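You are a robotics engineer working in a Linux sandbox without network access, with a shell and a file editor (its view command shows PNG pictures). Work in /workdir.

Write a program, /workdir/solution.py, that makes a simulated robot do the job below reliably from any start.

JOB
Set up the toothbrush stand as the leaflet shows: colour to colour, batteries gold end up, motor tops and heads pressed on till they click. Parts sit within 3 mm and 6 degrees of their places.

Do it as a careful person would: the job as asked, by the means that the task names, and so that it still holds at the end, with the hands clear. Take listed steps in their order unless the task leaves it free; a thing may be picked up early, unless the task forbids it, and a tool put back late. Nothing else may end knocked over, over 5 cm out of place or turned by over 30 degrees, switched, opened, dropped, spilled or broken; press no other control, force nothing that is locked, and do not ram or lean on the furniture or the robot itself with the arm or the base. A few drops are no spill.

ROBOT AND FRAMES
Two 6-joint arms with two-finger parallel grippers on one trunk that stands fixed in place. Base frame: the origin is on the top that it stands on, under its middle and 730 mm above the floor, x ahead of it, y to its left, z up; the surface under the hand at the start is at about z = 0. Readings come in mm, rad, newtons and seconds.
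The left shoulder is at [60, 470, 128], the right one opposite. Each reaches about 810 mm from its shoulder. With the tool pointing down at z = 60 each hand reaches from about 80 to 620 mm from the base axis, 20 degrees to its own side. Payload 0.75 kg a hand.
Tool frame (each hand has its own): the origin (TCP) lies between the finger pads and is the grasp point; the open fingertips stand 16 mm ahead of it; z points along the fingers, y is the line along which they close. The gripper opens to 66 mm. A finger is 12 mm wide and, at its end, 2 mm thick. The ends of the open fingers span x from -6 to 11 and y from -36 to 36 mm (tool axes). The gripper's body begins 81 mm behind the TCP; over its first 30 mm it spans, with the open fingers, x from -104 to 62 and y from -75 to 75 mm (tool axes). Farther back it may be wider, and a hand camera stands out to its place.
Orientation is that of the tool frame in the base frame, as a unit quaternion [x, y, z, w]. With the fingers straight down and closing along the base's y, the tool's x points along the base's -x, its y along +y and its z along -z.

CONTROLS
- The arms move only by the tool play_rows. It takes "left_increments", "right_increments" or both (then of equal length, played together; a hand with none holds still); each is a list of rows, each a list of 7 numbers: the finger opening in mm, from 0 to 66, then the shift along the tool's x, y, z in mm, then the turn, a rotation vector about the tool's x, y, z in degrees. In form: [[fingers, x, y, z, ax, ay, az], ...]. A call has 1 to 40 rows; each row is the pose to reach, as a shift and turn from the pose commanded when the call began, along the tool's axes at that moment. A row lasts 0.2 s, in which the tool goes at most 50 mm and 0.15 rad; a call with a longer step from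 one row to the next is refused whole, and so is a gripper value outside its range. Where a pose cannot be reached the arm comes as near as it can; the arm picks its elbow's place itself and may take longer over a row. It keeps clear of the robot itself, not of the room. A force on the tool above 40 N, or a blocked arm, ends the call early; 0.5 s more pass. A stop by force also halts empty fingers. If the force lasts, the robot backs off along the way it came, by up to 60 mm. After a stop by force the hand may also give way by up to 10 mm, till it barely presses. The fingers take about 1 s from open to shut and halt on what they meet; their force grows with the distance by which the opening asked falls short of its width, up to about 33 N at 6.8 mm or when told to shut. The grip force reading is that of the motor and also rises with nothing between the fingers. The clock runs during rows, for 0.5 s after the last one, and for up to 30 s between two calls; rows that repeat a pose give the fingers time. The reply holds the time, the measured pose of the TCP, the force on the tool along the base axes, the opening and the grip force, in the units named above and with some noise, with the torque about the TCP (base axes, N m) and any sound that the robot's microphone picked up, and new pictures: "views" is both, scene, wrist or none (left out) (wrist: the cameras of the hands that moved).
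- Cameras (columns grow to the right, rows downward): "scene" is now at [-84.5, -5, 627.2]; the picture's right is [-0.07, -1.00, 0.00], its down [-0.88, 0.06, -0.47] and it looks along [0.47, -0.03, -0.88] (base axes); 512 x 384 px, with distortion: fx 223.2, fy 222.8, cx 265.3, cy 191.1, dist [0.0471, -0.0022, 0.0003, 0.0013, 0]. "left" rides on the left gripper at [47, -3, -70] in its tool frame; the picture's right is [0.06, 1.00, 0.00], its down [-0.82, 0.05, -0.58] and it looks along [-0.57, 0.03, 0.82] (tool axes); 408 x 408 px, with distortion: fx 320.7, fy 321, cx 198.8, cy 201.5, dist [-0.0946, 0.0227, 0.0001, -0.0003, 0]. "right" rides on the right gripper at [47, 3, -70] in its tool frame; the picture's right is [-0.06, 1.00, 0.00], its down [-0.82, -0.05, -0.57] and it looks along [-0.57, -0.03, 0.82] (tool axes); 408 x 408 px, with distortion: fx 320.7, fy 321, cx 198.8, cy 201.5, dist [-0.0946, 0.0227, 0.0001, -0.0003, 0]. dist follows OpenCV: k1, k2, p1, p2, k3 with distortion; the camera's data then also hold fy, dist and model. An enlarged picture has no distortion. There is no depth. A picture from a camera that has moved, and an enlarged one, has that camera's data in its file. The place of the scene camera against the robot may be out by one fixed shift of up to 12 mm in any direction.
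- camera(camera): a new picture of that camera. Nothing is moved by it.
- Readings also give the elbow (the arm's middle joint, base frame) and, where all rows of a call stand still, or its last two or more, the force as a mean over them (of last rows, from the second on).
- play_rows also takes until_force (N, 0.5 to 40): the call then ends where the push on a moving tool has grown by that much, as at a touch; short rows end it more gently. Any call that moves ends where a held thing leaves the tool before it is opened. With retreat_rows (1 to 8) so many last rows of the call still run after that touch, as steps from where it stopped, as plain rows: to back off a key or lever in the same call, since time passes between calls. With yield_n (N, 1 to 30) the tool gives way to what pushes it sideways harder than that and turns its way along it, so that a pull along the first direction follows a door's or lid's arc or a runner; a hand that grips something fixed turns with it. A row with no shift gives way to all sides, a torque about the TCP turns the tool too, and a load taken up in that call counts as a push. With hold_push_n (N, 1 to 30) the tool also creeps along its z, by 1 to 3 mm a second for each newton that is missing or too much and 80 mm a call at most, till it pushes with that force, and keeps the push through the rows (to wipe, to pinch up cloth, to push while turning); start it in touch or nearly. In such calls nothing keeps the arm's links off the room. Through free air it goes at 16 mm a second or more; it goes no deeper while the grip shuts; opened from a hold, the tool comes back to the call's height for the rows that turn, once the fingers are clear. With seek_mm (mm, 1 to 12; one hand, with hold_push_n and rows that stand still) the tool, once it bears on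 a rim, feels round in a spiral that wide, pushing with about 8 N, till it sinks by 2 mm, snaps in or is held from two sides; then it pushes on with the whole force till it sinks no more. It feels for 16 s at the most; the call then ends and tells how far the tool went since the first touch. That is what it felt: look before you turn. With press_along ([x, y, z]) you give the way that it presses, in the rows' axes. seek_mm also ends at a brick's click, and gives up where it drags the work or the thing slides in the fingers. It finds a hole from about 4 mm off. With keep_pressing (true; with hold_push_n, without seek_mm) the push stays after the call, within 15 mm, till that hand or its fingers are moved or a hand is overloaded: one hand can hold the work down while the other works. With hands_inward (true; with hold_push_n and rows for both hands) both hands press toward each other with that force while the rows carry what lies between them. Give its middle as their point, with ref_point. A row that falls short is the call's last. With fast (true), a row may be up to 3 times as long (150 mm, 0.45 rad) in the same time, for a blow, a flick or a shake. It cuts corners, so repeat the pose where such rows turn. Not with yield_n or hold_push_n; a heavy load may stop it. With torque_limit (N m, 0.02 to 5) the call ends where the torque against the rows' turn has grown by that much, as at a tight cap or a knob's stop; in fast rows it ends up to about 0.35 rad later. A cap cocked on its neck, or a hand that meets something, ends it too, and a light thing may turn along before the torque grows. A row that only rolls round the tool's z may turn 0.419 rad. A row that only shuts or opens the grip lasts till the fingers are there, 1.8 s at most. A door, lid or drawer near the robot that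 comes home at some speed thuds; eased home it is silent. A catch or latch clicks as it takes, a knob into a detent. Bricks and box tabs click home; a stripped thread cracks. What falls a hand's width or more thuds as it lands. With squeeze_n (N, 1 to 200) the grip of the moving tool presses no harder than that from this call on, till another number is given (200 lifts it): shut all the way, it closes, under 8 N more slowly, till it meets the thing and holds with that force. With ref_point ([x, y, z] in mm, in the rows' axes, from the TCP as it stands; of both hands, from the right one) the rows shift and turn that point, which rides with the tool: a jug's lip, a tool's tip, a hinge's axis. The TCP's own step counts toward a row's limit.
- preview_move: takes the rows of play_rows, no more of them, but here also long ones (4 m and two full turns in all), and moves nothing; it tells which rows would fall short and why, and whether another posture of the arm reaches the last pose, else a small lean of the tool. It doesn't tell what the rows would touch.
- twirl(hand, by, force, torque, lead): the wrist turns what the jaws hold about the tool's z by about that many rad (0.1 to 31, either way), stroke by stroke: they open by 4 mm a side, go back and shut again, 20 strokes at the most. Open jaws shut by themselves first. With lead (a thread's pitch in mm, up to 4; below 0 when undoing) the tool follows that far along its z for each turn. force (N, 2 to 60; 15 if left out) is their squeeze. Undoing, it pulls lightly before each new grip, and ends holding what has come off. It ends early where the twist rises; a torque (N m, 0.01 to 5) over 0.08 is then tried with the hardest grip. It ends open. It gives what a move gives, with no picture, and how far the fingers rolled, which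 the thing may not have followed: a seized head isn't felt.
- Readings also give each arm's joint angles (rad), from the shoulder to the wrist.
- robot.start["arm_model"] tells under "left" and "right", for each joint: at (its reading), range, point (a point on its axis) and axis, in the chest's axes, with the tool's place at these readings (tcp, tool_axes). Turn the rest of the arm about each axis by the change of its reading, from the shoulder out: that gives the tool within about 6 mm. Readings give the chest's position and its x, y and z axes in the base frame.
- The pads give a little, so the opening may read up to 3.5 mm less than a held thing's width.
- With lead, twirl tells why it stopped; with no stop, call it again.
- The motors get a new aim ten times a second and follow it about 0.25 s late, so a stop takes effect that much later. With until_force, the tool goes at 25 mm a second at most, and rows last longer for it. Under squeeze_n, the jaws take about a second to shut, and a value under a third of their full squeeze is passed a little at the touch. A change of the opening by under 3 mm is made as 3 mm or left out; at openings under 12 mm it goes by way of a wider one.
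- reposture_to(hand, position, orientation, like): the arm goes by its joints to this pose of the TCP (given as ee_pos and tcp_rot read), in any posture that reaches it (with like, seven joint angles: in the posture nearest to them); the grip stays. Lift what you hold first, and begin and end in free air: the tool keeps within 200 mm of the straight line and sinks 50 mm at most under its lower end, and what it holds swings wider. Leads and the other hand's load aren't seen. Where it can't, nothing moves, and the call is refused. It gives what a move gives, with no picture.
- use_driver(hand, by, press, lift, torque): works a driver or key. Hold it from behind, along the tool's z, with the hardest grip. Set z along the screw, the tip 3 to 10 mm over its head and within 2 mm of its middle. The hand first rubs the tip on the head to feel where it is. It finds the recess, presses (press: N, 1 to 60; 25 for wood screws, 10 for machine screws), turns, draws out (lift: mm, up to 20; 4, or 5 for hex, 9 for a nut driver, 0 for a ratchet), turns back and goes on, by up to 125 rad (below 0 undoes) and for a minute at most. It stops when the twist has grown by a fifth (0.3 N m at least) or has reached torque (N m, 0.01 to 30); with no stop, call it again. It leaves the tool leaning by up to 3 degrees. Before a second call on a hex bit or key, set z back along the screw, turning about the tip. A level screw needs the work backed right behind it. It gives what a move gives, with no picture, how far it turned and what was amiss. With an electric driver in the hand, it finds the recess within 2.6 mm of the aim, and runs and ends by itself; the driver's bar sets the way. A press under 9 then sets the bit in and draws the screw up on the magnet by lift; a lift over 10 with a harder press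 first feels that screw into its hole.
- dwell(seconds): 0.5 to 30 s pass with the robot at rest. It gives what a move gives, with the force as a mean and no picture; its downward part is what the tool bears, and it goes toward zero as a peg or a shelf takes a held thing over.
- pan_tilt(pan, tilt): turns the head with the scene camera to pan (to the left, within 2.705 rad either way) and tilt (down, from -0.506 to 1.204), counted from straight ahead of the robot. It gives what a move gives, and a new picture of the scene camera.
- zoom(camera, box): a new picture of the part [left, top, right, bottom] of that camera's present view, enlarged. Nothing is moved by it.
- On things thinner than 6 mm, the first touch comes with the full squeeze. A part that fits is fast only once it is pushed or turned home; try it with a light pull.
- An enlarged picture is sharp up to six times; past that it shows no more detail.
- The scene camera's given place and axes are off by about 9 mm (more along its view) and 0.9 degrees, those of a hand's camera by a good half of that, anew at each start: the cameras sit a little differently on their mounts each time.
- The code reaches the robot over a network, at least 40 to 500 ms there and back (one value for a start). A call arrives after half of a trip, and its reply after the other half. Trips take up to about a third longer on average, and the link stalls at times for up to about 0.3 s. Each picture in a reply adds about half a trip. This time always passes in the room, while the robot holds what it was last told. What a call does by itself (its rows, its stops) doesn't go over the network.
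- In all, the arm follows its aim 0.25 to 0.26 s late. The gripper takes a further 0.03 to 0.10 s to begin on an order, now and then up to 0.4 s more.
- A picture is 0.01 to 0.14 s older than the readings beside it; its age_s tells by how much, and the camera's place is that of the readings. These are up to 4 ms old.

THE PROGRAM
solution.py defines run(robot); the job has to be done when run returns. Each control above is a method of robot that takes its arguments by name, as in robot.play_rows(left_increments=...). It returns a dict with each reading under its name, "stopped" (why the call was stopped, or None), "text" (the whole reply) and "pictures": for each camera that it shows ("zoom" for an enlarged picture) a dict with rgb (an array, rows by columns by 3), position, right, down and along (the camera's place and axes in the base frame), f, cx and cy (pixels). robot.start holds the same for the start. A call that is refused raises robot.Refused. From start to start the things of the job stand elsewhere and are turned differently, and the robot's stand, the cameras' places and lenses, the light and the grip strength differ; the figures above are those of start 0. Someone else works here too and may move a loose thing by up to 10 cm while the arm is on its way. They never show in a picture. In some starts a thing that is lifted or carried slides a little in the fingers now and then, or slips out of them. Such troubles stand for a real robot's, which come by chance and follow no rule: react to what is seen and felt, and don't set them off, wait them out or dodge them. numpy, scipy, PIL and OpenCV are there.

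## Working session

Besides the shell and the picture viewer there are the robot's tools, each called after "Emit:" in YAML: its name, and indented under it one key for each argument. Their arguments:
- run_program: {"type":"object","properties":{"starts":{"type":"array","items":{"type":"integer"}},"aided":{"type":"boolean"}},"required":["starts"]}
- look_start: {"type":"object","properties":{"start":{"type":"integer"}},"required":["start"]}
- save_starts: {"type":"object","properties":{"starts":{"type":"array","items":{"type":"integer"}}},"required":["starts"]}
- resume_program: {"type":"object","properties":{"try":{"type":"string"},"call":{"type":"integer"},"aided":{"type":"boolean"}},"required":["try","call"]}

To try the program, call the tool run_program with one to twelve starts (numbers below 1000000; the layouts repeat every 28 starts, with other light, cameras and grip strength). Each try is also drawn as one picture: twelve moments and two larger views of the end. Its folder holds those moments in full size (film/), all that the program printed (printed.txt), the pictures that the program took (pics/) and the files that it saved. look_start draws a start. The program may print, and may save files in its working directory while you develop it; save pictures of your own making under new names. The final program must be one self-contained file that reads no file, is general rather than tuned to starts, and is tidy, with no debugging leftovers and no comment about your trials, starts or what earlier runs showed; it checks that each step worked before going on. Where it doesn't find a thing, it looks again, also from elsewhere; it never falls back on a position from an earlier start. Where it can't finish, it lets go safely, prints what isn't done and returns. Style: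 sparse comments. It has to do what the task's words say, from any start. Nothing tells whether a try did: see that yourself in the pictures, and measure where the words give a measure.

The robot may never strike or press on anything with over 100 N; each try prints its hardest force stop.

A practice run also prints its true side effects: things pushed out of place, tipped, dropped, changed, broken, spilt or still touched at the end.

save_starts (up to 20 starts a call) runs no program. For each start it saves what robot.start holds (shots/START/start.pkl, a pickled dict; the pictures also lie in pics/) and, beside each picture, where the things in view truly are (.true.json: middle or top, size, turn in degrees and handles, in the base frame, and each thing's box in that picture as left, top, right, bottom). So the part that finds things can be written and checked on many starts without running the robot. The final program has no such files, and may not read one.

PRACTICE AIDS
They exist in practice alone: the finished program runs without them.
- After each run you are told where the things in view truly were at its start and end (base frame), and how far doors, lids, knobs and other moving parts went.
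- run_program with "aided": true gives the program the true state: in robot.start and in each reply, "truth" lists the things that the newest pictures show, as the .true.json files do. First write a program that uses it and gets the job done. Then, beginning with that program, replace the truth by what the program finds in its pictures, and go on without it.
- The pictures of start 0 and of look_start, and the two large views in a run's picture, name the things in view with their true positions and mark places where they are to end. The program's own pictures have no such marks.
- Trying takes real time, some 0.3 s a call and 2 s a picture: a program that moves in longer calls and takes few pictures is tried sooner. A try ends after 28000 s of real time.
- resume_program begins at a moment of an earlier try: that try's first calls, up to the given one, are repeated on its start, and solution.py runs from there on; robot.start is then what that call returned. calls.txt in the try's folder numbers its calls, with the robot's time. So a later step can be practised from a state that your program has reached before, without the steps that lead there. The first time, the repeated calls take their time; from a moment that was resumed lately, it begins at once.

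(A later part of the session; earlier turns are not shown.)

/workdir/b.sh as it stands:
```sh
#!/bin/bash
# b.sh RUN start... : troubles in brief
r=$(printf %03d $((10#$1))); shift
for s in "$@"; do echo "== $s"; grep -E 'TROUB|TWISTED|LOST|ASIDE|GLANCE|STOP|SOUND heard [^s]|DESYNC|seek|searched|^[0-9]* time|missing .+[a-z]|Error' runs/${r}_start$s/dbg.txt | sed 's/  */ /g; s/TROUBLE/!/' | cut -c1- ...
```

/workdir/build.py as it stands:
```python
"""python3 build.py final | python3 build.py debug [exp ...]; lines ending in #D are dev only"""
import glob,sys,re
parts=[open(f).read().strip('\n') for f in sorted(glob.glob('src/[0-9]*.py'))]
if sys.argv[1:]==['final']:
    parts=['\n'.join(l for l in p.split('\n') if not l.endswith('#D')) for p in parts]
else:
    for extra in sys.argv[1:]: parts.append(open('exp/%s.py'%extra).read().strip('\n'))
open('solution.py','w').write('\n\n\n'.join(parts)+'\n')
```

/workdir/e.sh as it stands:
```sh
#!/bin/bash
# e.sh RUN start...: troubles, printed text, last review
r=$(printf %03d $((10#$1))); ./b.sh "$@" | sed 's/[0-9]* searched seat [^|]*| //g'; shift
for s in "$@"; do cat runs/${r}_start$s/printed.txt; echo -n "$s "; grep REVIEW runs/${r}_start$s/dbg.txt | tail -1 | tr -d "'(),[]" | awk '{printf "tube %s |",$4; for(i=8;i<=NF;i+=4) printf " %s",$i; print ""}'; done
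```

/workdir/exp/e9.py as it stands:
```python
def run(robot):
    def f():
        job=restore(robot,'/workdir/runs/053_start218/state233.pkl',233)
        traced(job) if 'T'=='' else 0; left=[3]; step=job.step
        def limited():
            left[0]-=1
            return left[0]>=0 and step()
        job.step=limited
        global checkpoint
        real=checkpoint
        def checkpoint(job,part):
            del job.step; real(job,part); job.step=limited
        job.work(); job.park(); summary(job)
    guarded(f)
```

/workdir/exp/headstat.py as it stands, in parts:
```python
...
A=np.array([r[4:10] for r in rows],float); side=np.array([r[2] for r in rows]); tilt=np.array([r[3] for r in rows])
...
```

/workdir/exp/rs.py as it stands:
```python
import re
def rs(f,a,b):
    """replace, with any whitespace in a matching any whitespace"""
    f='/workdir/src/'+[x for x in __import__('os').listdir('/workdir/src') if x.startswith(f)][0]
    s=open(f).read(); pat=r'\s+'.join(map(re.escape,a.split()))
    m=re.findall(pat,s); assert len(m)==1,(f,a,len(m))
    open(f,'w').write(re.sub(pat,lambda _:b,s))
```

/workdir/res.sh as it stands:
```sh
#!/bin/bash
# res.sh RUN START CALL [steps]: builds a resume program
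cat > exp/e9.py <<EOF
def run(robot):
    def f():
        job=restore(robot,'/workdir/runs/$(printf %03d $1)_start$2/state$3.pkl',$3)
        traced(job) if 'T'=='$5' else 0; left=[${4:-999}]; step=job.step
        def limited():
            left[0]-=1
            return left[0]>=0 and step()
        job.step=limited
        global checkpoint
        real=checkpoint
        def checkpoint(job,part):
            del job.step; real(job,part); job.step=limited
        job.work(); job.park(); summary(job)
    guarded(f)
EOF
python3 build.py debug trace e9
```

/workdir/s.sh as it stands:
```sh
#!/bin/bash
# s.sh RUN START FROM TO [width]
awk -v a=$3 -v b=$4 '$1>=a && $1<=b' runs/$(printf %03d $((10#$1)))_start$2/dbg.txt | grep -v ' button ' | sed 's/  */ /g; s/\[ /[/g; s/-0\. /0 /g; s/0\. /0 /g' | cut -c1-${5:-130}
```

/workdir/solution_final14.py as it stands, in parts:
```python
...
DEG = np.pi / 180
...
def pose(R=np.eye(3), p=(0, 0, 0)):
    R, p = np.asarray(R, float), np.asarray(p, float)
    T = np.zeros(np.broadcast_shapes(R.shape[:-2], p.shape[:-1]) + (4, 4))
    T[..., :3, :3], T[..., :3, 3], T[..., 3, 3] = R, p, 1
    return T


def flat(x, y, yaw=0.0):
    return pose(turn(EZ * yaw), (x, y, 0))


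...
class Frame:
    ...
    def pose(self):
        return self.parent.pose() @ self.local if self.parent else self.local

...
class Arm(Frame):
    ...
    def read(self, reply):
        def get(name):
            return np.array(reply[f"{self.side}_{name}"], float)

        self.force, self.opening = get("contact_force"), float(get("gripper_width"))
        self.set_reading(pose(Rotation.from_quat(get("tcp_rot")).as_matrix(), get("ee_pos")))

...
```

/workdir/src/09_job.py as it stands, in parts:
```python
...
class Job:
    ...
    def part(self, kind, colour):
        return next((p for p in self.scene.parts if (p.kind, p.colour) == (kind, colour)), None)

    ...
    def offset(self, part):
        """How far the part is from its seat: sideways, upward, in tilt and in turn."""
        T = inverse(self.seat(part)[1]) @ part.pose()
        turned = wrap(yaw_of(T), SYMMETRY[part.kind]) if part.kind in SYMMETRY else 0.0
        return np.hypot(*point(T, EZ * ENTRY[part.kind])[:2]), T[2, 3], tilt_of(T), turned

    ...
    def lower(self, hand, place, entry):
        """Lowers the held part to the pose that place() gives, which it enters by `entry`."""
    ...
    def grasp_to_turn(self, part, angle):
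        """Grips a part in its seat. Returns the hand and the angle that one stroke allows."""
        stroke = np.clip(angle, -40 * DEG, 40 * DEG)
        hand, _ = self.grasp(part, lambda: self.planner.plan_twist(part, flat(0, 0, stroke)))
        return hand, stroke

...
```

```bash
cd /workdir && cat exp/trace.py; cat tr.sh; ls runs/055_start95/state* | sed 's#runs/055_start95/##g' | sort -V | tr '\n' ' '; ./s.sh 55 95 478 500 150
```

```text
def traced(job):
    def say(tag,part):
        c=part.colour; T=job.seat(job.part('top',c))[1]
        job.head.view(apply(T,np.array([[0,0,-20],[0,0,80.]])),990)
        things=_TRUTH[0]['things'] if isinstance(_TRUTH[0],dict) else _TRUTH[0]
        got={t['name'].split()[-1]:t for t in things if t['name'].startswith(c)}
        note('TR',c,tag,*['%s %d/%d'%(k,got[k]['yaw'],got[k]['tilt']) if k in got else k+' ?' for k in('top','head')],'est %.1f %.1f'%(yaw_of(job.part('handle',c).pose())/DEG-90,yaw_of(job.part('head',c).pose())/DEG-90),'handle',got.get('handle',{}).get('yaw'),'z',[got[k]['centre'][2] for k in('top','head') if k in got])
    on=[None]
    for name in('set_grip','push','drive'):
        def wrapped(hand,*a,_f=getattr(Hand,name),_n=name,**k):
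            if on[0] and _n=='set_grip' and not hand.held: say('before',on[0])
            r=_f(hand,*a,**k)
            if on[0] and (_n!='drive' or hand.held): say(_n,on[0])
            return r
        setattr(Hand,name,wrapped)
    for name in('fasten','straighten'):
        def outer(j,part,_f=getattr(Job,name)):
            on[0]=part if part.colour else None
            try: _f(j,part)
            finally:
                if on[0]: say('end',part)
                on[0]=None
        setattr(Job,name,outer)
def run(robot):
    def f():
        job=Job(Recorder(robot)); traced(job); job.prepare(); job.work(); job.finish(); checkpoint(job,job.scene.stand); summary(job)
    guarded(f)
#!/bin/bash
# tr.sh RUN START FROM TO: truth lines
awk -v a=$3 -v b=$4 '$1>=a && $1<=b' runs/$(printf %03d $1)_start$2/dbg.txt | sed 's/  */ /g; s/\[ /[/g; s/ d \[[^]]*\] cam [0-9.]* n[0-9]*//; s/GONE beaker//; s/ true z[0-9]* yaw / T/g; s/ tilt [0-9]*//g; s/est z[0-9]* yaw /e/g' | grep -v ' end \|hover\|button\|at grasp' | cut -c1-120
state31.pkl state54.pkl state79.pkl state100.pkl state120.pkl state143.pkl state168.pkl state188.pkl state211.pkl state231.pkl state253.pkl state275.pkl state300.pkl state330.pkl state355.pkl state378.pkl state401.pkl state424.pkl state451.pkl state482.pkl state498.pkl state530.pkl state547.pkl state566.pkl state594.pkl state608.pkl state627.pkl state656.pkl state672.pkl state717.pkl state731.pkl state745.pkl 479 v153 True d [1.4 0 1.2 -0.1 0.2 -0.5] cam 0.6 n6 
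479 SET blue head [0.1 4.2 0.3 -0.2] False
481 v154 True d [-0.3 -0.4 -0.4 0 0 1.2] cam 0.4 n11 
482 v155 True d [0.2 0 0 0 0.1 -0.4] cam 0.1 n3 
482 PERCHED blue head [0.1 4.3 0.5 0.6]
482 ===== blue head 713s
482 plan blue head cost 0.7 left tilt -15 at 11 room 14.7
482 hover at 60
485 v156 True d [0 -0.1 0.4 0 0 0.1] cam 0.4 n6 
485 plan blue head cost 0.6 left tilt -15 at 11 room 14.7
485 hover at 60
487 v157 True d [0 0.3 -0.2 0.1 0 0 ] cam 0.2 n5 
490 v158 True d [0.1 -0.2 -0.4 0.1 0 0.1] cam 0.3 n3 
491 at grasp [-0.4 -0.9 0.2 0.2 -0.2 0 ]
492 closed 11.4 want 11.8
493 press 6 [0.7 0.7 0.2 -0.1 0.2 0 ] [1.6 -1.4 8.8]
494 press 10 [0.4 0.6 0.5 -0.2 0.1 0 ] [2.6 -4. 13.5]
495 SOUND heard snap
495 press 14 [2.5 1.1 4.2 -0.4 0.5 0.1] [1. -2.7 14.9]
498 v159 True d [0.2 -0.4 0.9 0 0 -4.3] cam 0.7 n6 
498 SET blue head [0 0 0.2 -3.5] True
498 ===== green head 733s
498 plan green head cost 4.4 right tilt -15 at 11 room 6.8
498 hover at 75
```

```bash
cd /workdir && cat >> exp/headstat.py <<'EOF'
m=A[:,0]==1; sg=np.where(side=='left',1,-1)
for name,y in (('head',A[:,3]-A[:,1]),('head-handle',A[:,3]-A[:,4]-A[:,1]+A[:,5]),('handle',A[:,4]-A[:,5])):
    X=np.c_[A[:,2]-A[:,1],sg,np.ones(len(A)),A[:,1]]
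    for mm,t in((m,'tw'),(~m,'no')):
        c=np.linalg.lstsq(X[mm],y[mm],rcond=None)[0]; print(name,t,c.round(2),'res %.2f'%np.std(y[mm]-X[mm]@c))
EOF
python3 exp/headstat.py 40 | tail -6; grep -o '"yaw": [-0-9.]*' shots/0/*/*.true.json shots/0/*.true.json 2>/dev/null | head -3; ./res.sh 55 95 594 3 T
```

```text
head tw [ 0.35  1.98 -0.24 -0.7 ] res 2.10
head no [ 0.38  1.37 -0.14 -0.34] res 1.61
head-handle tw [ 0.18  0.89  0.25 -0.74] res 1.99
head-handle no [ 0.29  0.8   0.21 -0.83] res 2.33
handle tw [ 0.16  1.08 -0.49  0.04] res 1.21
handle no [ 0.09  0.57 -0.35  0.49] res 1.96
shots/0/pics/000_left.true.json:"yaw": 178.0
shots/0/pics/000_left.true.json:"yaw": -1.0
shots/0/pics/000_left.true.json:"yaw": -147.0
```

Emit:
resume_program:
  try: "055_start95"
  call: 594
  aided: true

```text
start 95: the program ran to its end; ended at 1295 s after 69 calls; force stops 0; side effects: none; picture: runs/056_start95/film.png
truly, at the start (base frame, mm): red brush handle middle [364.0, 350.0, 47.0], turned 34.0 degrees; black brush battery middle [316.0, 371.0, 33.0], turned -23.0 degrees; yellow brush handle middle [302.0, 414.0, 47.0], turned 123.0 degrees; black brush battery middle [248.0, 335.0, 33.0], turned -80.0 degrees; green brush handle middle [344.0, 235.0, 47.0], turned -60.0 degrees; black brush battery middle [291.0, 308.0, 33.0], turned -45.0 degrees; blue brush handle middle [394.0, 412.0, 47.0], turned 89.0 degrees; black brush battery middle [252.0, 195.0, 7.0], turned 1.0 degrees; orange rinse beaker middle [440.0, 323.0, 46.0], turned 176.0 degrees; teal toothpaste tube middle [437.0, -167.0, 63.0], turned -49.0 degrees; red motor top middle [350.0, -194.0, 21.0], turned -126.0 degrees; red brush head middle [263.0, -261.0, 41.0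], turned -90.0 degrees; yellow motor top middle [378.0, -143.0, 21.0], turned -141.0 degrees; yellow brush head middle [263.0, -207.0, 41.0], turned -90.0 degrees; green motor top middle [366.0, -87.0, 21.0], turned -26.0 degrees; green brush head middle [263.0, -153.0, 41.0], turned -90.0 degrees
truly, at the end (base frame, mm): red brush handle middle [291.0, 161.0, 55.0], turned -89.0 degrees; black brush battery middle [291.0, 161.0, 83.0], turned -46.0 degrees; yellow brush handle middle [291.0, 107.0, 55.0], turned -90.0 degrees; green brush handle middle [291.0, 53.0, 55.0], turned -89.0 degrees; black brush battery middle [291.0, 107.0, 83.0], turned -55.0 degrees; blue brush handle middle [291.0, -1.0, 55.0], turned -89.0 degrees; orange rinse beaker middle [352.0, 134.0, 54.0], turned 167.0 degrees; teal toothpaste tube middle [352.0, 26.0, 71.0], turned -89.0 degrees; red motor top middle [291.0, 161.0, 124.0], turned -44.0 degrees; red brush head middle [289.0, 161.0, 171.0], turned -86.0 degrees; yellow motor top middle [291.0, 107.0, 124.0], turned -96.0 degrees; yellow brush head middle [289.0, 107.0, 176.0], turned -88.0 degrees; green motor top middle [291.0, 53.0, 124.0], turned -156.0 degrees; green brush head middle [289.0, 53.0, 171.0], turned -87.0 degrees; blue motor top middle [291.0, -1.0, 124.0], turned -137.0 degrees; blue brush head middle [289.0, -1.0, 171.0], turned -87.0 degrees
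```

```bash
cd /workdir && grep " TR \| press \|twisted\|PERCHED\|at grasp" runs/056_start95/dbg.txt | sed 's/  */ /g' | cut -c1-140; ./res.sh 55 92 639 4 T
```

```text
601 at grasp [-0.9 -1.1 -0.3 0.2 0.3 0.2]
602 TR red before top -46/0 head -90/0 est -90.5 -89.8 handle -90.0 z [124.0, 176.0]
604 TR red set_grip top -45/1 head -90/0 est -90.5 -89.8 handle -90.0 z [124.0, 176.0]
606 TR red push top -45/0 head -89/0 est -90.5 -89.8 handle -90.0 z [124.0, 176.0]
606 press 6 [ 0.1 0.6 0.5 -0.2 0.1 -0. ] [ 2.2 -1.5 9.8]
608 TR red push top -45/0 head -87/0 est -90.5 -89.8 handle -89.0 z [123.0, 175.0]
608 press 10 [ 0.4 0.7 1.4 -0.2 0.1 -0. ] [ 2.2 -1.3 13.7]
610 TR red push top -44/1 head -86/0 est -90.5 -89.7 handle -89.0 z [123.0, 171.0]
610 press 14 [ 2.1 0.7 5.6 -0. 0.7 -0.1] [-2.1 1.3 11.8]
612 TR red set_grip top -44/0 head -86/0 est -90.5 -89.6 handle -89.0 z [124.0, 171.0]
615 TR red end top -44/0 head -86/0 est -90.5 -89.3 handle -89.0 z [124.0, 171.0]
623 at grasp [ 0.2 0.4 0.6 -0. -0.1 0.1]
643 at grasp [-0.7 -1.1 -0.1 0.1 0. 0.2]
652 press 3 [ 0.1 0.2 0.8 0. 0. -0. ] [ 1.4 -2.8 7.9]
653 press 5 [ 0.9 0. 2.8 -0.1 0.3 -0. ] [ 0.6 -1.1 5.4]
654 press 6.5 [ 1. 0. 4.7 -0. 0.2 -0. ] [ 1.9 -2.2 8.9]
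655 press 7.5 [ 0.9 -0.3 6. 0. 0.3 -0. ] [-0.7 2.2 8.2]
662 PERCHED yellow head [0.5 4. 0.6 2.3]
```

Emit:
resume_program:
  try: "055_start92"
  call: 639
  aided: true

```text
start 92: the program ran to its end; ended at 1276 s after 95 calls; force stops 0; side effects: none; picture: runs/057_start92/film.png
truly, at the start (base frame, mm): red brush handle middle [274.0, 330.0, 47.0], turned -91.0 degrees; black brush battery middle [238.0, 362.0, 33.0], turned 37.0 degrees; yellow brush handle middle [277.0, 454.0, 47.0], turned 21.0 degrees; black brush battery middle [225.0, 426.0, 33.0], turned -118.0 degrees; green brush handle middle [378.0, 430.0, 47.0], turned 138.0 degrees; black brush battery middle [265.0, 392.0, 33.0], turned -111.0 degrees; blue brush handle middle [306.0, 384.0, 47.0], turned -174.0 degrees; black brush battery middle [291.0, 217.0, 25.0], turned -176.0 degrees; orange rinse beaker middle [439.0, 308.0, 26.0], turned -101.0 degrees; teal toothpaste tube middle [294.0, -237.0, 63.0], turned 174.0 degrees; red motor top middle [294.0, -193.0, 21.0], turned -65.0 degrees; red brush head middle [213.0, -261.0, 41.0], turned -90.0 degrees; yellow motor top middle [320.0, -44.0, 13.0], turned 92.0 degrees; yellow brush head middle [213.0, -207.0, 41.0], turned -90.0 degrees; green motor top middle [428.0, -165.0, 13.0], turned -117.0 degrees; green brush head middle [213.0, -153.0, 41.0], turned -90.0 degrees
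truly, at the end (base frame, mm): red brush handle middle [241.0, 161.0, 55.0], turned -88.0 degrees; yellow brush handle middle [241.0, 107.0, 55.0], turned -88.0 degrees; green brush handle middle [241.0, 53.0, 55.0], turned -89.0 degrees; blue brush handle middle [241.0, -1.0, 55.0], turned -90.0 degrees; orange rinse beaker middle [302.0, 133.0, 54.0], turned -133.0 degrees; teal toothpaste tube middle [303.0, 27.0, 71.0], turned -91.0 degrees; red motor top middle [241.0, 161.0, 124.0], turned -33.0 degrees; red brush head middle [239.0, 161.0, 171.0], turned -85.0 degrees; yellow motor top middle [241.0, 107.0, 124.0], turned 7.0 degrees; yellow brush head middle [239.0, 106.0, 171.0], turned -84.0 degrees; green motor top middle [241.0, 53.0, 124.0], turned -136.0 degrees; green brush head middle [239.0, 52.0, 171.0], turned -86.0 degrees; blue motor top middle [241.0, -1.0, 124.0], turned -65.0 degrees; blue brush head middle [239.0, -1.0, 171.0], turned -94.0 degrees; brush handle board middle [279.0, 357.0, 10.0], turned -91.0 degrees; brush head board middle [284.0, -179.0, 11.0], turned -90.0 degrees
```

```bash
cd /workdir; grep " TR \| press \|twisted\|PERCHED\|at grasp" runs/057_start92/dbg.txt | sed 's/  */ /g' | cut -c1-140
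```

```text
646 at grasp [ 0. -1. -0.8 -0. 0. 0.2]
647 TR yellow before top 6/0 head -88/0 est -89.3 -88.4 handle -89.0 z [124.0, 176.0]
649 TR yellow set_grip top 6/1 head -88/1 est -89.3 -88.4 handle -89.0 z [124.0, 176.0]
651 TR yellow push top 7/1 head -88/0 est -89.3 -88.4 handle -89.0 z [124.0, 176.0]
651 press 6 [-0. 0.4 0.4 0. 0. 0. ] [ 2.4 -4.8 12.8]
653 TR yellow push top 7/0 head -85/0 est -89.3 -88.4 handle -88.0 z [123.0, 175.0]
653 press 10 [ 0.6 0.5 1.3 -0. 0.2 0. ] [ 0.4 -2.3 14.5]
655 TR yellow push top 7/0 head -84/0 est -89.3 -88.5 handle -88.0 z [123.0, 171.0]
655 press 14 [ 1.1 0.4 5.5 -0.2 0.6 0. ] [ 1.8 -2.2 15.5]
657 TR yellow set_grip top 7/0 head -84/0 est -89.3 -88.5 handle -88.0 z [124.0, 171.0]
660 TR yellow end top 7/0 head -84/0 est -92.3 -88.1 handle -88.0 z [124.0, 171.0]
668 at grasp [ 0.3 -0.6 0.4 -0. -0.2 0.2]
687 at grasp [-0. -0.2 -1. 0. -0.1 -0.3]
698 press 3 [0. 0.1 0.3 0. 0. 0. ] [ 0.3 -1.5 8.1]
699 press 5 [ 2.2 0.4 2.7 -0.2 0.4 0.1] [ 1.2 -1.3 7.9]
700 press 6.5 [ 2. -0.3 3.9 -0. 0.4 -0. ] [ 0.4 -0.7 11.4]
701 press 7.5 [ 1.7 -0.2 4.6 0.1 0.1 0. ] [ 1.3 -2. 12.1]
708 PERCHED red head [0.2 4.5 0.4 3.1]
715 at grasp [ 0.1 -0.2 0.3 0. -0.2 0.1]
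716 TR red before top -35/0 head -88/1 est -90.0 -87.5 handle -90.0 z [124.0, 176.0]
718 TR red set_grip top -35/0 head -88/1 est -90.0 -87.5 handle -90.0 z [124.0, 176.0]
720 TR red push top -35/1 head -88/0 est -90.0 -87.3 handle -90.0 z [124.0, 176.0]
720 twisted [-1. 0.8 -0.1 0.2 0.1 3. ]
722 TR red push top -34/1 head -88/0 est -90.0 -89.6 handle -90.0 z [124.0, 176.0]
722 twisted [-1. 1. -0.2 0.2 0.2 0.7]
724 TR red push top -34/1 head -87/0 est -90.0 -89.5 handle -89.0 z [123.0, 176.0]
724 press 6 [ 0.2 -0.3 0.1 0.2 0.1 -0.2] [ 0.1 0.4 10.1]
726 TR red push top -34/1 head -85/0 est -90.0 -89.4 handle -89.0 z [123.0, 175.0]
726 press 10 [ 0.6 -0.3 0.8 0.2 0.3 -0.3] [ 0.6 -0.6 13.8]
728 TR red push top -34/1 head -85/0 est -90.0 -89.4 handle -89.0 z [124.0, 171.0]
728 press 14 [ 1.1 -0.2 4.7 0. 0.9 -0.2] [ 2.1 -2.4 12.6]
730 TR red set_grip top -33/0 head -85/1 est -90.0 -89.1 handle -88.0 z [124.0, 171.0]
733 TR red end top -33/0 head -85/1 est -90.0 -89.1 handle -88.0 z [124.0, 171.0]
```

```bash
cd /workdir && cat >> exp/headstat.py <<'EOF'
for s in('left','right'):
    m=side==s; print(s,m.sum(),*['%s %.1f/%.1f'%(n,x[m].mean(),x[m].std()) for n,x in(('perched',A[:,1]),('set',A[:,2]),('end',A[:,3]),('handle end',A[:,4]),('handle before',A[:,5]),('diff',A[:,3]-A[:,4]))])
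for c in 'red yellow green blue'.split():
    m=np.array([r[1]==c for r in rows]); print(c,[(s,int((m&(side==s)).sum()),'%.1f/%.1f'%((A[:,3]-A[:,4])[m&(side==s)].mean(),(A[:,3]-A[:,4])[m&(side==s)].std())) for s in('left','right') if (m&(side==s)).any()])
EOF
python3 exp/headstat.py 40 | tail -6; grep -n "def plan_twist" -A22 src/08_plan.py; grep -n "^GRASPS" -A10 src/08_plan.py
```

```text
left 174 perched 0.4/1.6 set 0.2/1.4 end 1.6/2.0 handle end 0.2/1.2 handle before -0.2/1.8 diff 1.4/1.9
right 54 perched -0.2/1.1 set 0.0/2.0 end -1.9/2.0 handle end -0.4/1.7 handle before 0.9/1.6 diff -1.5/1.8
red [('left', 57, '1.9/2.1')]
yellow [('left', 57, '1.7/1.7'), ('right', 1, '-1.9/0.0')]
green [('left', 40, '0.5/1.4'), ('right', 16, '-1.5/1.4')]
blue [('left', 20, '0.6/1.8'), ('right', 37, '-1.4/1.9')]
226:    def plan_twist(self, part, stroke):
227-        """The best grasp for turning a part where it stands, in the form that plan() gives."""
228-        grasps, base = grasp_table(part)
229-        after = self.tool_costs(part.pose() @ stroke @ grasps, opening_for(part, grasps),
230-                                [part], base)
231-        costs = self.taking_costs(part, grasps, base, [part]) + 0.2 * after
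232-        if part.kind == "head":
233-            costs += insertion_cost(part, grasps)
234-        else:
235-            costs += 3 + 2 * grasps[..., 2, 2] + unit(point(grasps, EYE)[..., :2])[..., 0]
236-        k, v, a = np.unravel_index(costs.argmin(), costs.shape)
237-        return costs.min(), self.scene.arms[k], grasps[v, a], None
238-
239-    def plan_freeing(self, part):
240-        """The best grasp for just getting a hemmed-in part out, in the form that plan() gives."""
241-        rng = np.random.default_rng(0)
242-        shares = rng.random((30000, 6))
243-        for width in (0.08, 0.04, 0.02, 0):
244-            grasps, base = odd_grasps(part, shares)
245-            costs = self.taking_costs(part, grasps, base, [part], 1)
246-            best = shares[np.argsort(costs.min(0))[:40]]
247-            noise = rng.normal(size=(1600, 6)) * [2, 0.5, 3, 0.3, 1.5, 3] * width
248-            shares = np.vstack([best, best.repeat(40, 0) + noise]).clip(0, 1)
10:GRASPS = {  # heights on the axis with their costs, how far the fingers pass the axis, squeeze
11-    "beaker": ({62: 0, 48: 0.2, 30: 1}, (9, 6), 18),
12-    "tube": ({88: 0, 65: 0.2, 40: 0.5}, (8, 5.5), 20),
13-    "handle": ({70: 0, 58: 0.2, 42: 0.4, 15: 1}, (9, 6), 30),
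14-    "battery": ({45: 0, 36: 1, 22: 1}, (6.5, 4.6), 25),
15-    "top": ({21: 0, 14: 0.2, 54: 4}, (9, 6), 33),
16-    "head": ({13: 0, 9: 0.5}, (6.5, 4.6), 33)}
17-TILTS = np.r_[0, np.outer([15, 30, 40, 50, 60, 75, 90, 115, 135], [-1, 1]).ravel()] * DEG
18-EYE, SIGHT = np.array([47.0, 0, -70]), unit(np.array([-0.33, 0, 0.94]))
19-GAP = 5.0
20-RELAY_COST = 5.0
```

```bash
cd /workdir && cat > /tmp/ed.py <<'EOF'
exec(open('exp/rs.py').read())
rs('09', '''part.offered = True
        self.lower(''', '''part.offered = True
        if part.kind == "head":
            turned = flat(0, 0, self.head_aim(part))
        self.lower(''')
rs('09', '''def fasten(self, head):
        """Lines a perched head up with its handle and, after a small turn, presses it on."""
        aim = np.clip(0.7 * self.offset(self.part("handle", head.colour))[3], -3 * DEG, 3 * DEG)
        hand, stroke = self.grasp_to_turn(head, aim - self.offset(head)[3])''',
'''def head_aim(self, head):
        """The turn that lines a head up with its handle, less the roll that pressing gives it."""
        handle = self.part("handle", head.colour)
        roll = PRESS_ROLL * np.sign(handle.pose()[1, 3])
        return np.clip(0.7 * self.offset(handle)[3], -3 * DEG, 3 * DEG) - roll

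    def fasten(self, head):
        """Lines a perched head up and, unless that took a large turn, presses it on."""
        hand, stroke = self.grasp_to_turn(head, self.head_aim(head) - self.offset(head)[3])''')
rs('09', '''PRESSING = (6, 10, 14, 18, 23, 28)''', '''PRESSING = (6, 10, 14, 18, 23, 28)
PRESS_ROLL = 1.5 * DEG  # of a head under the left hand; the right one rolls it the other way''')
EOF
python3 /tmp/ed.py; python3 lint.py; python3 build.py debug e8
```

```text
2862 lines; comments 30 ; lengths >100: 0 >110: 0 >120: 0
unused arg rate _
unused arg slopes self
```

Emit:
run_program:
  starts: [96,97,98,100,101,102]

```text
start 96: the program ran to its end; ended at 1079 s after 668 calls; force stops 0; side effects: none; picture: runs/058_start96/film.png
truly, at the start (base frame, mm): red brush handle middle [328.0, 463.0, 47.0], turned -4.0 degrees; black brush battery middle [264.0, 361.0, 33.0], turned 138.0 degrees; yellow brush handle middle [229.0, 504.0, 47.0], turned -103.0 degrees; black brush battery middle [285.0, 489.0, 33.0], turned 105.0 degrees; green brush handle middle [371.0, 449.0, 47.0], turned -94.0 degrees; black brush battery middle [217.0, 371.0, 33.0], turned -91.0 degrees; blue brush handle middle [283.0, 424.0, 47.0], turned -91.0 degrees; black brush battery middle [258.0, 324.0, 33.0], turned -43.0 degrees; orange rinse beaker middle [382.0, 327.0, 46.0], turned -73.0 degrees; teal toothpaste tube middle [442.0, -25.0, 37.0], turned -90.0 degrees; red motor top middle [356.0, -153.0, 21.0], turned 65.0 degrees; red brush head middle [213.0, -211.0, 41.0], turned -90.0 degrees; yellow motor top middle [320.0, -223.0, 21.0], turned 10.0 degrees; yellow brush head middle [213.0, -157.0, 41.0], turned -90.0 degrees; green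 motor top middle [286.0, -83.0, 21.0], turned -44.0 degrees; green brush head middle [213.0, -103.0, 41.0], turned -90.0 degrees
truly, at the end (base frame, mm): red brush handle middle [241.0, 211.0, 55.0], turned -90.0 degrees; black brush battery middle [242.0, 103.0, 83.0], turned 134.0 degrees; yellow brush handle middle [241.0, 157.0, 55.0], turned -91.0 degrees; black brush battery middle [241.0, 210.0, 83.0], turned 103.0 degrees; green brush handle middle [241.0, 103.0, 55.0], turned -89.0 degrees; black brush battery middle [241.0, 49.0, 83.0], turned -112.0 degrees; blue brush handle middle [241.0, 49.0, 55.0], turned -89.0 degrees; black brush battery middle [241.0, 156.0, 83.0], turned -5.0 degrees; orange rinse beaker middle [303.0, 183.0, 54.0], turned -78.0 degrees; teal toothpaste tube middle [303.0, 77.0, 71.0], turned -89.0 degrees; red motor top middle [241.0, 211.0, 124.0], turned -34.0 degrees; red brush head middle [239.0, 210.0, 171.0], turned -91.0 degrees; yellow motor top middle [241.0, 157.0, 124.0], turned -109.0 degrees; yellow brush head middle [239.0, 157.0, 171.0], turned -92.0 degrees; green motor top middle [241.0, 103.0, 124.0], turned -164.0 degrees; green brush head middle [239.0, 103.0, 171.0], turned -90.0 degrees

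start 97: the program ran to its end; ended at 1313 s after 747 calls; force stops 0; side effects: none; picture: runs/058_start97/film.png
truly, at the start (base frame, mm): red brush handle middle [300.0, 418.0, 47.0], turned 171.0 degrees; black brush battery middle [249.0, 508.0, 33.0], turned -124.0 degrees; yellow brush handle middle [330.0, 521.0, 47.0], turned -90.0 degrees; black brush battery middle [252.0, 558.0, 25.0], turned -41.0 degrees; green brush handle middle [393.0, 342.0, 47.0], turned -124.0 degrees; black brush battery middle [377.0, 548.0, 33.0], turned -114.0 degrees; blue brush handle middle [321.0, 481.0, 47.0], turned 3.0 degrees; black brush battery middle [278.0, 322.0, 25.0], turned -55.0 degrees; orange rinse beaker middle [406.0, 461.0, 46.0], turned 151.0 degrees; teal toothpaste tube middle [505.0, -75.0, 11.0], turned 69.0 degrees; red motor top middle [319.0, -23.0, 21.0], turned 160.0 degrees; red brush head middle [263.0, -161.0, 41.0], turned -90.0 degrees; yellow motor top middle [506.0, -113.0, 13.0], turned -147.0 degrees; yellow brush head middle [263.0, -107.0, 41.0], turned -90.0 degrees; green motor top middle [432.0, 93.0, 13.0], turned -101.0 degrees; green brush head middle [263.0, -53.0, 41.0], turned -90.0 degrees
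truly, at the end (base frame, mm): red brush handle middle [291.0, 261.0, 55.0], turned -91.0 degrees; black brush battery middle [291.0, 261.0, 83.0], turned -125.0 degrees; yellow brush handle middle [291.0, 207.0, 55.0], turned -90.0 degrees; black brush battery middle [291.0, 99.0, 83.0], turned -38.0 degrees; green brush handle middle [291.0, 153.0, 55.0], turned -90.0 degrees; black brush battery middle [292.0, 207.0, 83.0], turned -116.0 degrees; blue brush handle middle [291.0, 99.0, 55.0], turned -90.0 degrees; black brush battery middle [291.0, 153.0, 83.0], turned -55.0 degrees; orange rinse beaker middle [353.0, 234.0, 54.0], turned 157.0 degrees; teal toothpaste tube middle [352.0, 126.0, 71.0], turned 90.0 degrees; red motor top middle [291.0, 261.0, 124.0], turned 76.0 degrees; red brush head middle [289.0, 261.0, 171.0], turned -91.0 degrees; yellow motor top middle [291.0, 207.0, 124.0], turned -160.0 degrees; yellow brush head middle [290.0, 207.0, 171.0], turned -91.0 degrees; green motor top middle [291.0, 153.0, 124.0], turned 154.0 degrees; green brush head middle [289.0, 153.0, 171.0], turned -91.0 degrees

start 98: the program ran to its end; ended at 1566 s after 736 calls; force stops 0; side effects: none; picture: runs/058_start98/film.png
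truly, at the start (base frame, mm): red brush handle middle [316.0, 313.0, 47.0], turned 104.0 degrees; black brush battery middle [252.0, 208.0, 33.0], turned 151.0 degrees; yellow brush handle middle [224.0, 323.0, 47.0], turned -130.0 degrees; black brush battery middle [274.0, 379.0, 7.0], turned 7.0 degrees; green brush handle middle [372.0, 152.0, 47.0], turned 35.0 degrees; black brush battery middle [313.0, 254.0, 33.0], turned -161.0 degrees; blue brush handle middle [269.0, 267.0, 47.0], turned -83.0 degrees; black brush battery middle [237.0, 139.0, 33.0], turned -120.0 degrees; orange rinse beaker middle [372.0, 227.0, 46.0], turned -79.0 degrees; teal toothpaste tube middle [294.0, -359.0, 63.0], turned 16.0 degrees; red motor top middle [332.0, -175.0, 21.0], turned 127.0 degrees; red brush head middle [213.0, -361.0, 41.0], turned -90.0 degrees; yellow motor top middle [379.0, -359.0, 21.0], turned 17.0 degrees; yellow brush head middle [213.0, -307.0, 41.0], turned -90.0 degrees; green motor top middle [373.0, -256.0, 21.0], turned 91.0 degrees; green brush head middle [213.0, -253.0, 41.0], turned -90.0 degrees
truly, at the end (base frame, mm): red brush handle middle [241.0, 62.0, 55.0], turned -92.0 degrees; black brush battery middle [240.0, 62.0, 83.0], turned 150.0 degrees; yellow brush handle middle [241.0, 7.0, 55.0], turned -88.0 degrees; black brush battery middle [240.0, -101.0, 83.0], turned -50.0 degrees; green brush handle middle [241.0, -47.0, 55.0], turned -90.0 degrees; black brush battery middle [241.0, -47.0, 83.0], turned 135.0 degrees; blue brush handle middle [241.0, -101.0, 55.0], turned -91.0 degrees; orange rinse beaker middle [303.0, 34.0, 54.0], turned -91.0 degrees; teal toothpaste tube middle [302.0, -74.0, 71.0], turned -90.0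 degrees; red motor top middle [241.0, 62.0, 124.0], turned -167.0 degrees; red brush head middle [239.0, 62.0, 171.0], turned -90.0 degrees; yellow motor top middle [241.0, 7.0, 124.0], turned -155.0 degrees; yellow brush head middle [239.0, 7.0, 171.0], turned -89.0 degrees; green motor top middle [241.0, -47.0, 124.0], turned -152.0 degrees; green brush head middle [239.0, -47.0, 171.0], turned -89.0 degrees; blue motor top middle [241.0, -101.0, 124.0], turned -50.0 degrees

start 100: the program ran to its end; ended at 1295 s after 733 calls; force stops 0; side effects: none; picture: runs/058_start100/film.png
truly, at the start (base frame, mm): red brush handle middle [400.0, 228.0, 47.0], turned -3.0 degrees; black brush battery middle [252.0, 334.0, 7.0], turned 0.0 degrees; yellow brush handle middle [300.0, 161.0, 47.0], turned -8.0 degrees; black brush battery middle [294.0, 211.0, 33.0], turned -109.0 degrees; green brush handle middle [372.0, 46.0, 27.0], turned -3.0 degrees; black brush battery middle [265.0, 163.0, 33.0], turned -90.0 degrees; blue brush handle middle [345.0, 184.0, 47.0], turned -91.0 degrees; black brush battery middle [472.0, 249.0, 7.0], turned -91.0 degrees; orange rinse beaker middle [401.0, 321.0, 42.0], turned -25.0 degrees; teal toothpaste tube middle [415.0, -222.0, 63.0], turned 65.0 degrees; red motor top middle [320.0, -416.0, 21.0], turned 171.0 degrees; red brush head middle [263.0, -411.0, 41.0], turned -90.0 degrees; yellow motor top middle [511.0, -294.0, 13.0], turned 170.0 degrees; yellow brush head middle [263.0, -357.0, 41.0], turned -90.0 degrees; green motor top middle [321.0, -355.0, 21.0], turned -151.0 degrees; green brush head middle [263.0, -303.0, 41.0], turned -90.0 degrees
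truly, at the end (base frame, mm): red brush handle middle [291.0, 11.0, 55.0], turned -89.0 degrees; yellow brush handle middle [291.0, -43.0, 55.0], turned -90.0 degrees; black brush battery middle [291.0, 11.0, 83.0], turned 171.0 degrees; green brush handle middle [291.0, -97.0, 55.0], turned -91.0 degrees; blue brush handle middle [291.0, -151.0, 55.0], turned -89.0 degrees; black brush battery middle [291.0, -152.0, 83.0], turned -74.0 degrees; orange rinse beaker middle [354.0, -16.0, 54.0], turned -96.0 degrees; teal toothpaste tube middle [353.0, -124.0, 71.0], turned 90.0 degrees; red motor top middle [291.0, 11.0, 124.0], turned -139.0 degrees; red brush head middle [289.0, 11.0, 171.0], turned -91.0 degrees; yellow motor top middle [291.0, -43.0, 124.0], turned -10.0 degrees; yellow brush head middle [289.0, -43.0, 172.0], turned -89.0 degrees; green motor top middle [291.0, -97.0, 124.0], turned -4.0 degrees; green brush head middle [289.0, -97.0, 172.0], turned -90.0 degrees; blue motor top middle [291.0, -151.0, 124.0], turned 2.0 degrees; blue brush head middle [289.0, -151.0, 172.0], turned -88.0 degrees

start 101: the program ran to its end; ended at 1340 s after 750 calls; force stops 0; side effects: none; picture: runs/058_start101/film.png
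truly, at the start (base frame, mm): red brush handle middle [404.0, 261.0, 47.0], turned 126.0 degrees; black brush battery middle [270.0, 352.0, 33.0], turned 93.0 degrees; yellow brush handle middle [330.0, 371.0, 47.0], turned -90.0 degrees; black brush battery middle [294.0, 254.0, 33.0], turned 144.0 degrees; green brush handle middle [458.0, 205.0, 39.0], turned 98.0 degrees; black brush battery middle [351.0, 260.0, 33.0], turned -179.0 degrees; blue brush handle middle [313.0, 317.0, 47.0], turned -120.0 degrees; black brush battery middle [235.0, 335.0, 33.0], turned -130.0 degrees; orange rinse beaker middle [416.0, 366.0, 46.0], turned -18.0 degrees; teal toothpaste tube middle [351.0, -227.0, 63.0], turned -40.0 degrees; red motor top middle [402.0, -283.0, 21.0], turned 163.0 degrees; red brush head middle [263.0, -311.0, 41.0], turned -90.0 degrees; yellow motor top middle [380.0, -92.0, 13.0], turned 83.0 degrees; yellow brush head middle [263.0, -257.0, 41.0], turned -90.0 degrees; green motor top middle [201.0, -132.0, 13.0], turned -149.0 degrees; green brush head middle [263.0, -203.0, 41.0], turned -90.0 degrees
truly, at the end (base frame, mm): red brush handle middle [291.0, 111.0, 55.0], turned -90.0 degrees; black brush battery middle [291.0, 3.0, 83.0], turned 102.0 degrees; yellow brush handle middle [291.0, 57.0, 55.0], turned -90.0 degrees; black brush battery middle [292.0, 112.0, 83.0], turned 145.0 degrees; green brush handle middle [291.0, 4.0, 55.0], turned -90.0 degrees; black brush battery middle [291.0, 57.0, 83.0], turned 178.0 degrees; blue brush handle middle [291.0, -51.0, 55.0], turned -91.0 degrees; orange rinse beaker middle [353.0, 85.0, 54.0], turned -24.0 degrees; teal toothpaste tube middle [353.0, -23.0, 71.0], turned -89.0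 degrees; red motor top middle [291.0, 111.0, 124.0], turned 151.0 degrees; red brush head middle [290.0, 111.0, 171.0], turned -91.0 degrees; yellow motor top middle [291.0, 57.0, 124.0], turned -99.0 degrees; yellow brush head middle [289.0, 57.0, 171.0], turned -92.0 degrees; green motor top middle [291.0, 4.0, 124.0], turned -134.0 degrees; green brush head middle [289.0, 4.0, 171.0], turned -91.0 degrees; blue motor top middle [291.0, -51.0, 124.0], turned -84.0 degrees

start 102: the program ran to its end; ended at 1377 s after 711 calls; force stops 0; side effects: none; picture: runs/058_start102/film.png
truly, at the start (base frame, mm): red brush handle middle [333.0, 205.0, 47.0], turned 35.0 degrees; black brush battery middle [252.0, 274.0, 33.0], turned -6.0 degrees; yellow brush handle middle [307.0, 348.0, 47.0], turned 51.0 degrees; black brush battery middle [234.0, 306.0, 33.0], turned 43.0 degrees; green brush handle middle [401.0, 335.0, 47.0], turned -176.0 degrees; black brush battery middle [334.0, 299.0, 33.0], turned -135.0 degrees; blue brush handle middle [285.0, 275.0, 47.0], turned -93.0 degrees; black brush battery middle [289.0, 152.0, 33.0], turned -114.0 degrees; orange rinse beaker middle [428.0, 158.0, 43.0], turned 83.0 degrees; teal toothpaste tube middle [366.0, -295.0, 63.0], turned 12.0 degrees; red motor top middle [133.0, -121.0, 13.0], turned -38.0 degrees; red brush head middle [213.0, -361.0, 41.0], turned -90.0 degrees; yellow motor top middle [375.0, -126.0, 13.0], turned 73.0 degrees; yellow brush head middle [213.0, -307.0, 41.0], turned -90.0 degrees; green motor top middle [386.0, -222.0, 21.0], turned 91.0 degrees; green brush head middle [213.0, -253.0, 41.0], turned -90.0 degrees
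truly, at the end (base frame, mm): red brush handle middle [241.0, 61.0, 55.0], turned -90.0 degrees; black brush battery middle [242.0, 8.0, 83.0], turned -7.0 degrees; yellow brush handle middle [241.0, 7.0, 55.0], turned -90.0 degrees; green brush handle middle [241.0, -47.0, 55.0], turned -90.0 degrees; black brush battery middle [241.0, -101.0, 83.0], turned -137.0 degrees; blue brush handle middle [241.0, -101.0, 55.0], turned -92.0 degrees; black brush battery middle [241.0, 62.0, 83.0], turned -111.0 degrees; orange rinse beaker middle [302.0, 34.0, 54.0], turned -72.0 degrees; teal toothpaste tube middle [303.0, -73.0, 71.0], turned -90.0 degrees; red motor top middle [241.0, 61.0, 124.0], turned 95.0 degrees; red brush head middle [239.0, 61.0, 171.0], turned -94.0 degrees; yellow motor top middle [241.0, 7.0, 124.0], turned -134.0 degrees; yellow brush head middle [240.0, 7.0, 171.0], turned -91.0 degrees; green motor top middle [241.0, -47.0, 124.0], turned -87.0 degrees; green brush head middle [240.0, -47.0, 171.0], turned -90.0 degrees; blue motor top middle [241.0, -101.0, 124.0], turned 11.0 degrees
```

```bash
cd /workdir; ./e.sh 58 96 97 98 100 101 102; python3 exp/headstat.py 58 2>/dev/null | head -1; rm -rf src_bak16; cp -r src src_bak16
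```

```text
== 96
(+1) 668 time 948 | 
== 97
89 GLANCE battery 26 | 89 ! the battery has been moved | 747 time 1108 | 
== 98
581 TWISTED green handle [-6.1] [-0.9] | 595 TWISTED blue handle [-3.9] [0.] | 735 TWISTED red handle [1.2 3.9] [-2.2 0.3] | 736 time 1232 | 
== 100
53 ASIDE green handle | 733 time 1091 | 
== 101
255 searched True 81 | 257 GLANCE red top 82 | 257 ! the red top has been moved | 274 LOST red top | 492 TWISTED tube [8.6] [0.3] | (+1) 750 time 1108 | 
== 102
245 searched True 78 | 457 TWISTED blue handle [3.8] [-0.4] | (+1) 711 time 1091 | 
96 tube 1.0 | -0.3 -1.7 1.4 1.6 0.2 -2.3 0.5 -0.6
97 tube 0.5 | -1.5 0.8 -0.8 0.3 -0.4 -0.2 -1.0 -1.3
98 tube 0.9 | 1.2 1.9 0.5 -0.2 3.9 1.9 0.6 -0.9
100 tube -0.3 | -0.1 0.2 -0.4 1.4 -1.9 1.2 0.4 2.0
101 tube 0.4 | -0.1 0.8 -0.0 -0.6 -0.3 -1.3 -2.2 1.6
102 tube -0.1 | -1.4 -0.0 -0.3 -2.5 -1.8 -0.1 -0.1 -2.6
24 head-handle: sd 1.2 >4: 0.0 >5: 0.0 >6: 0.0
```

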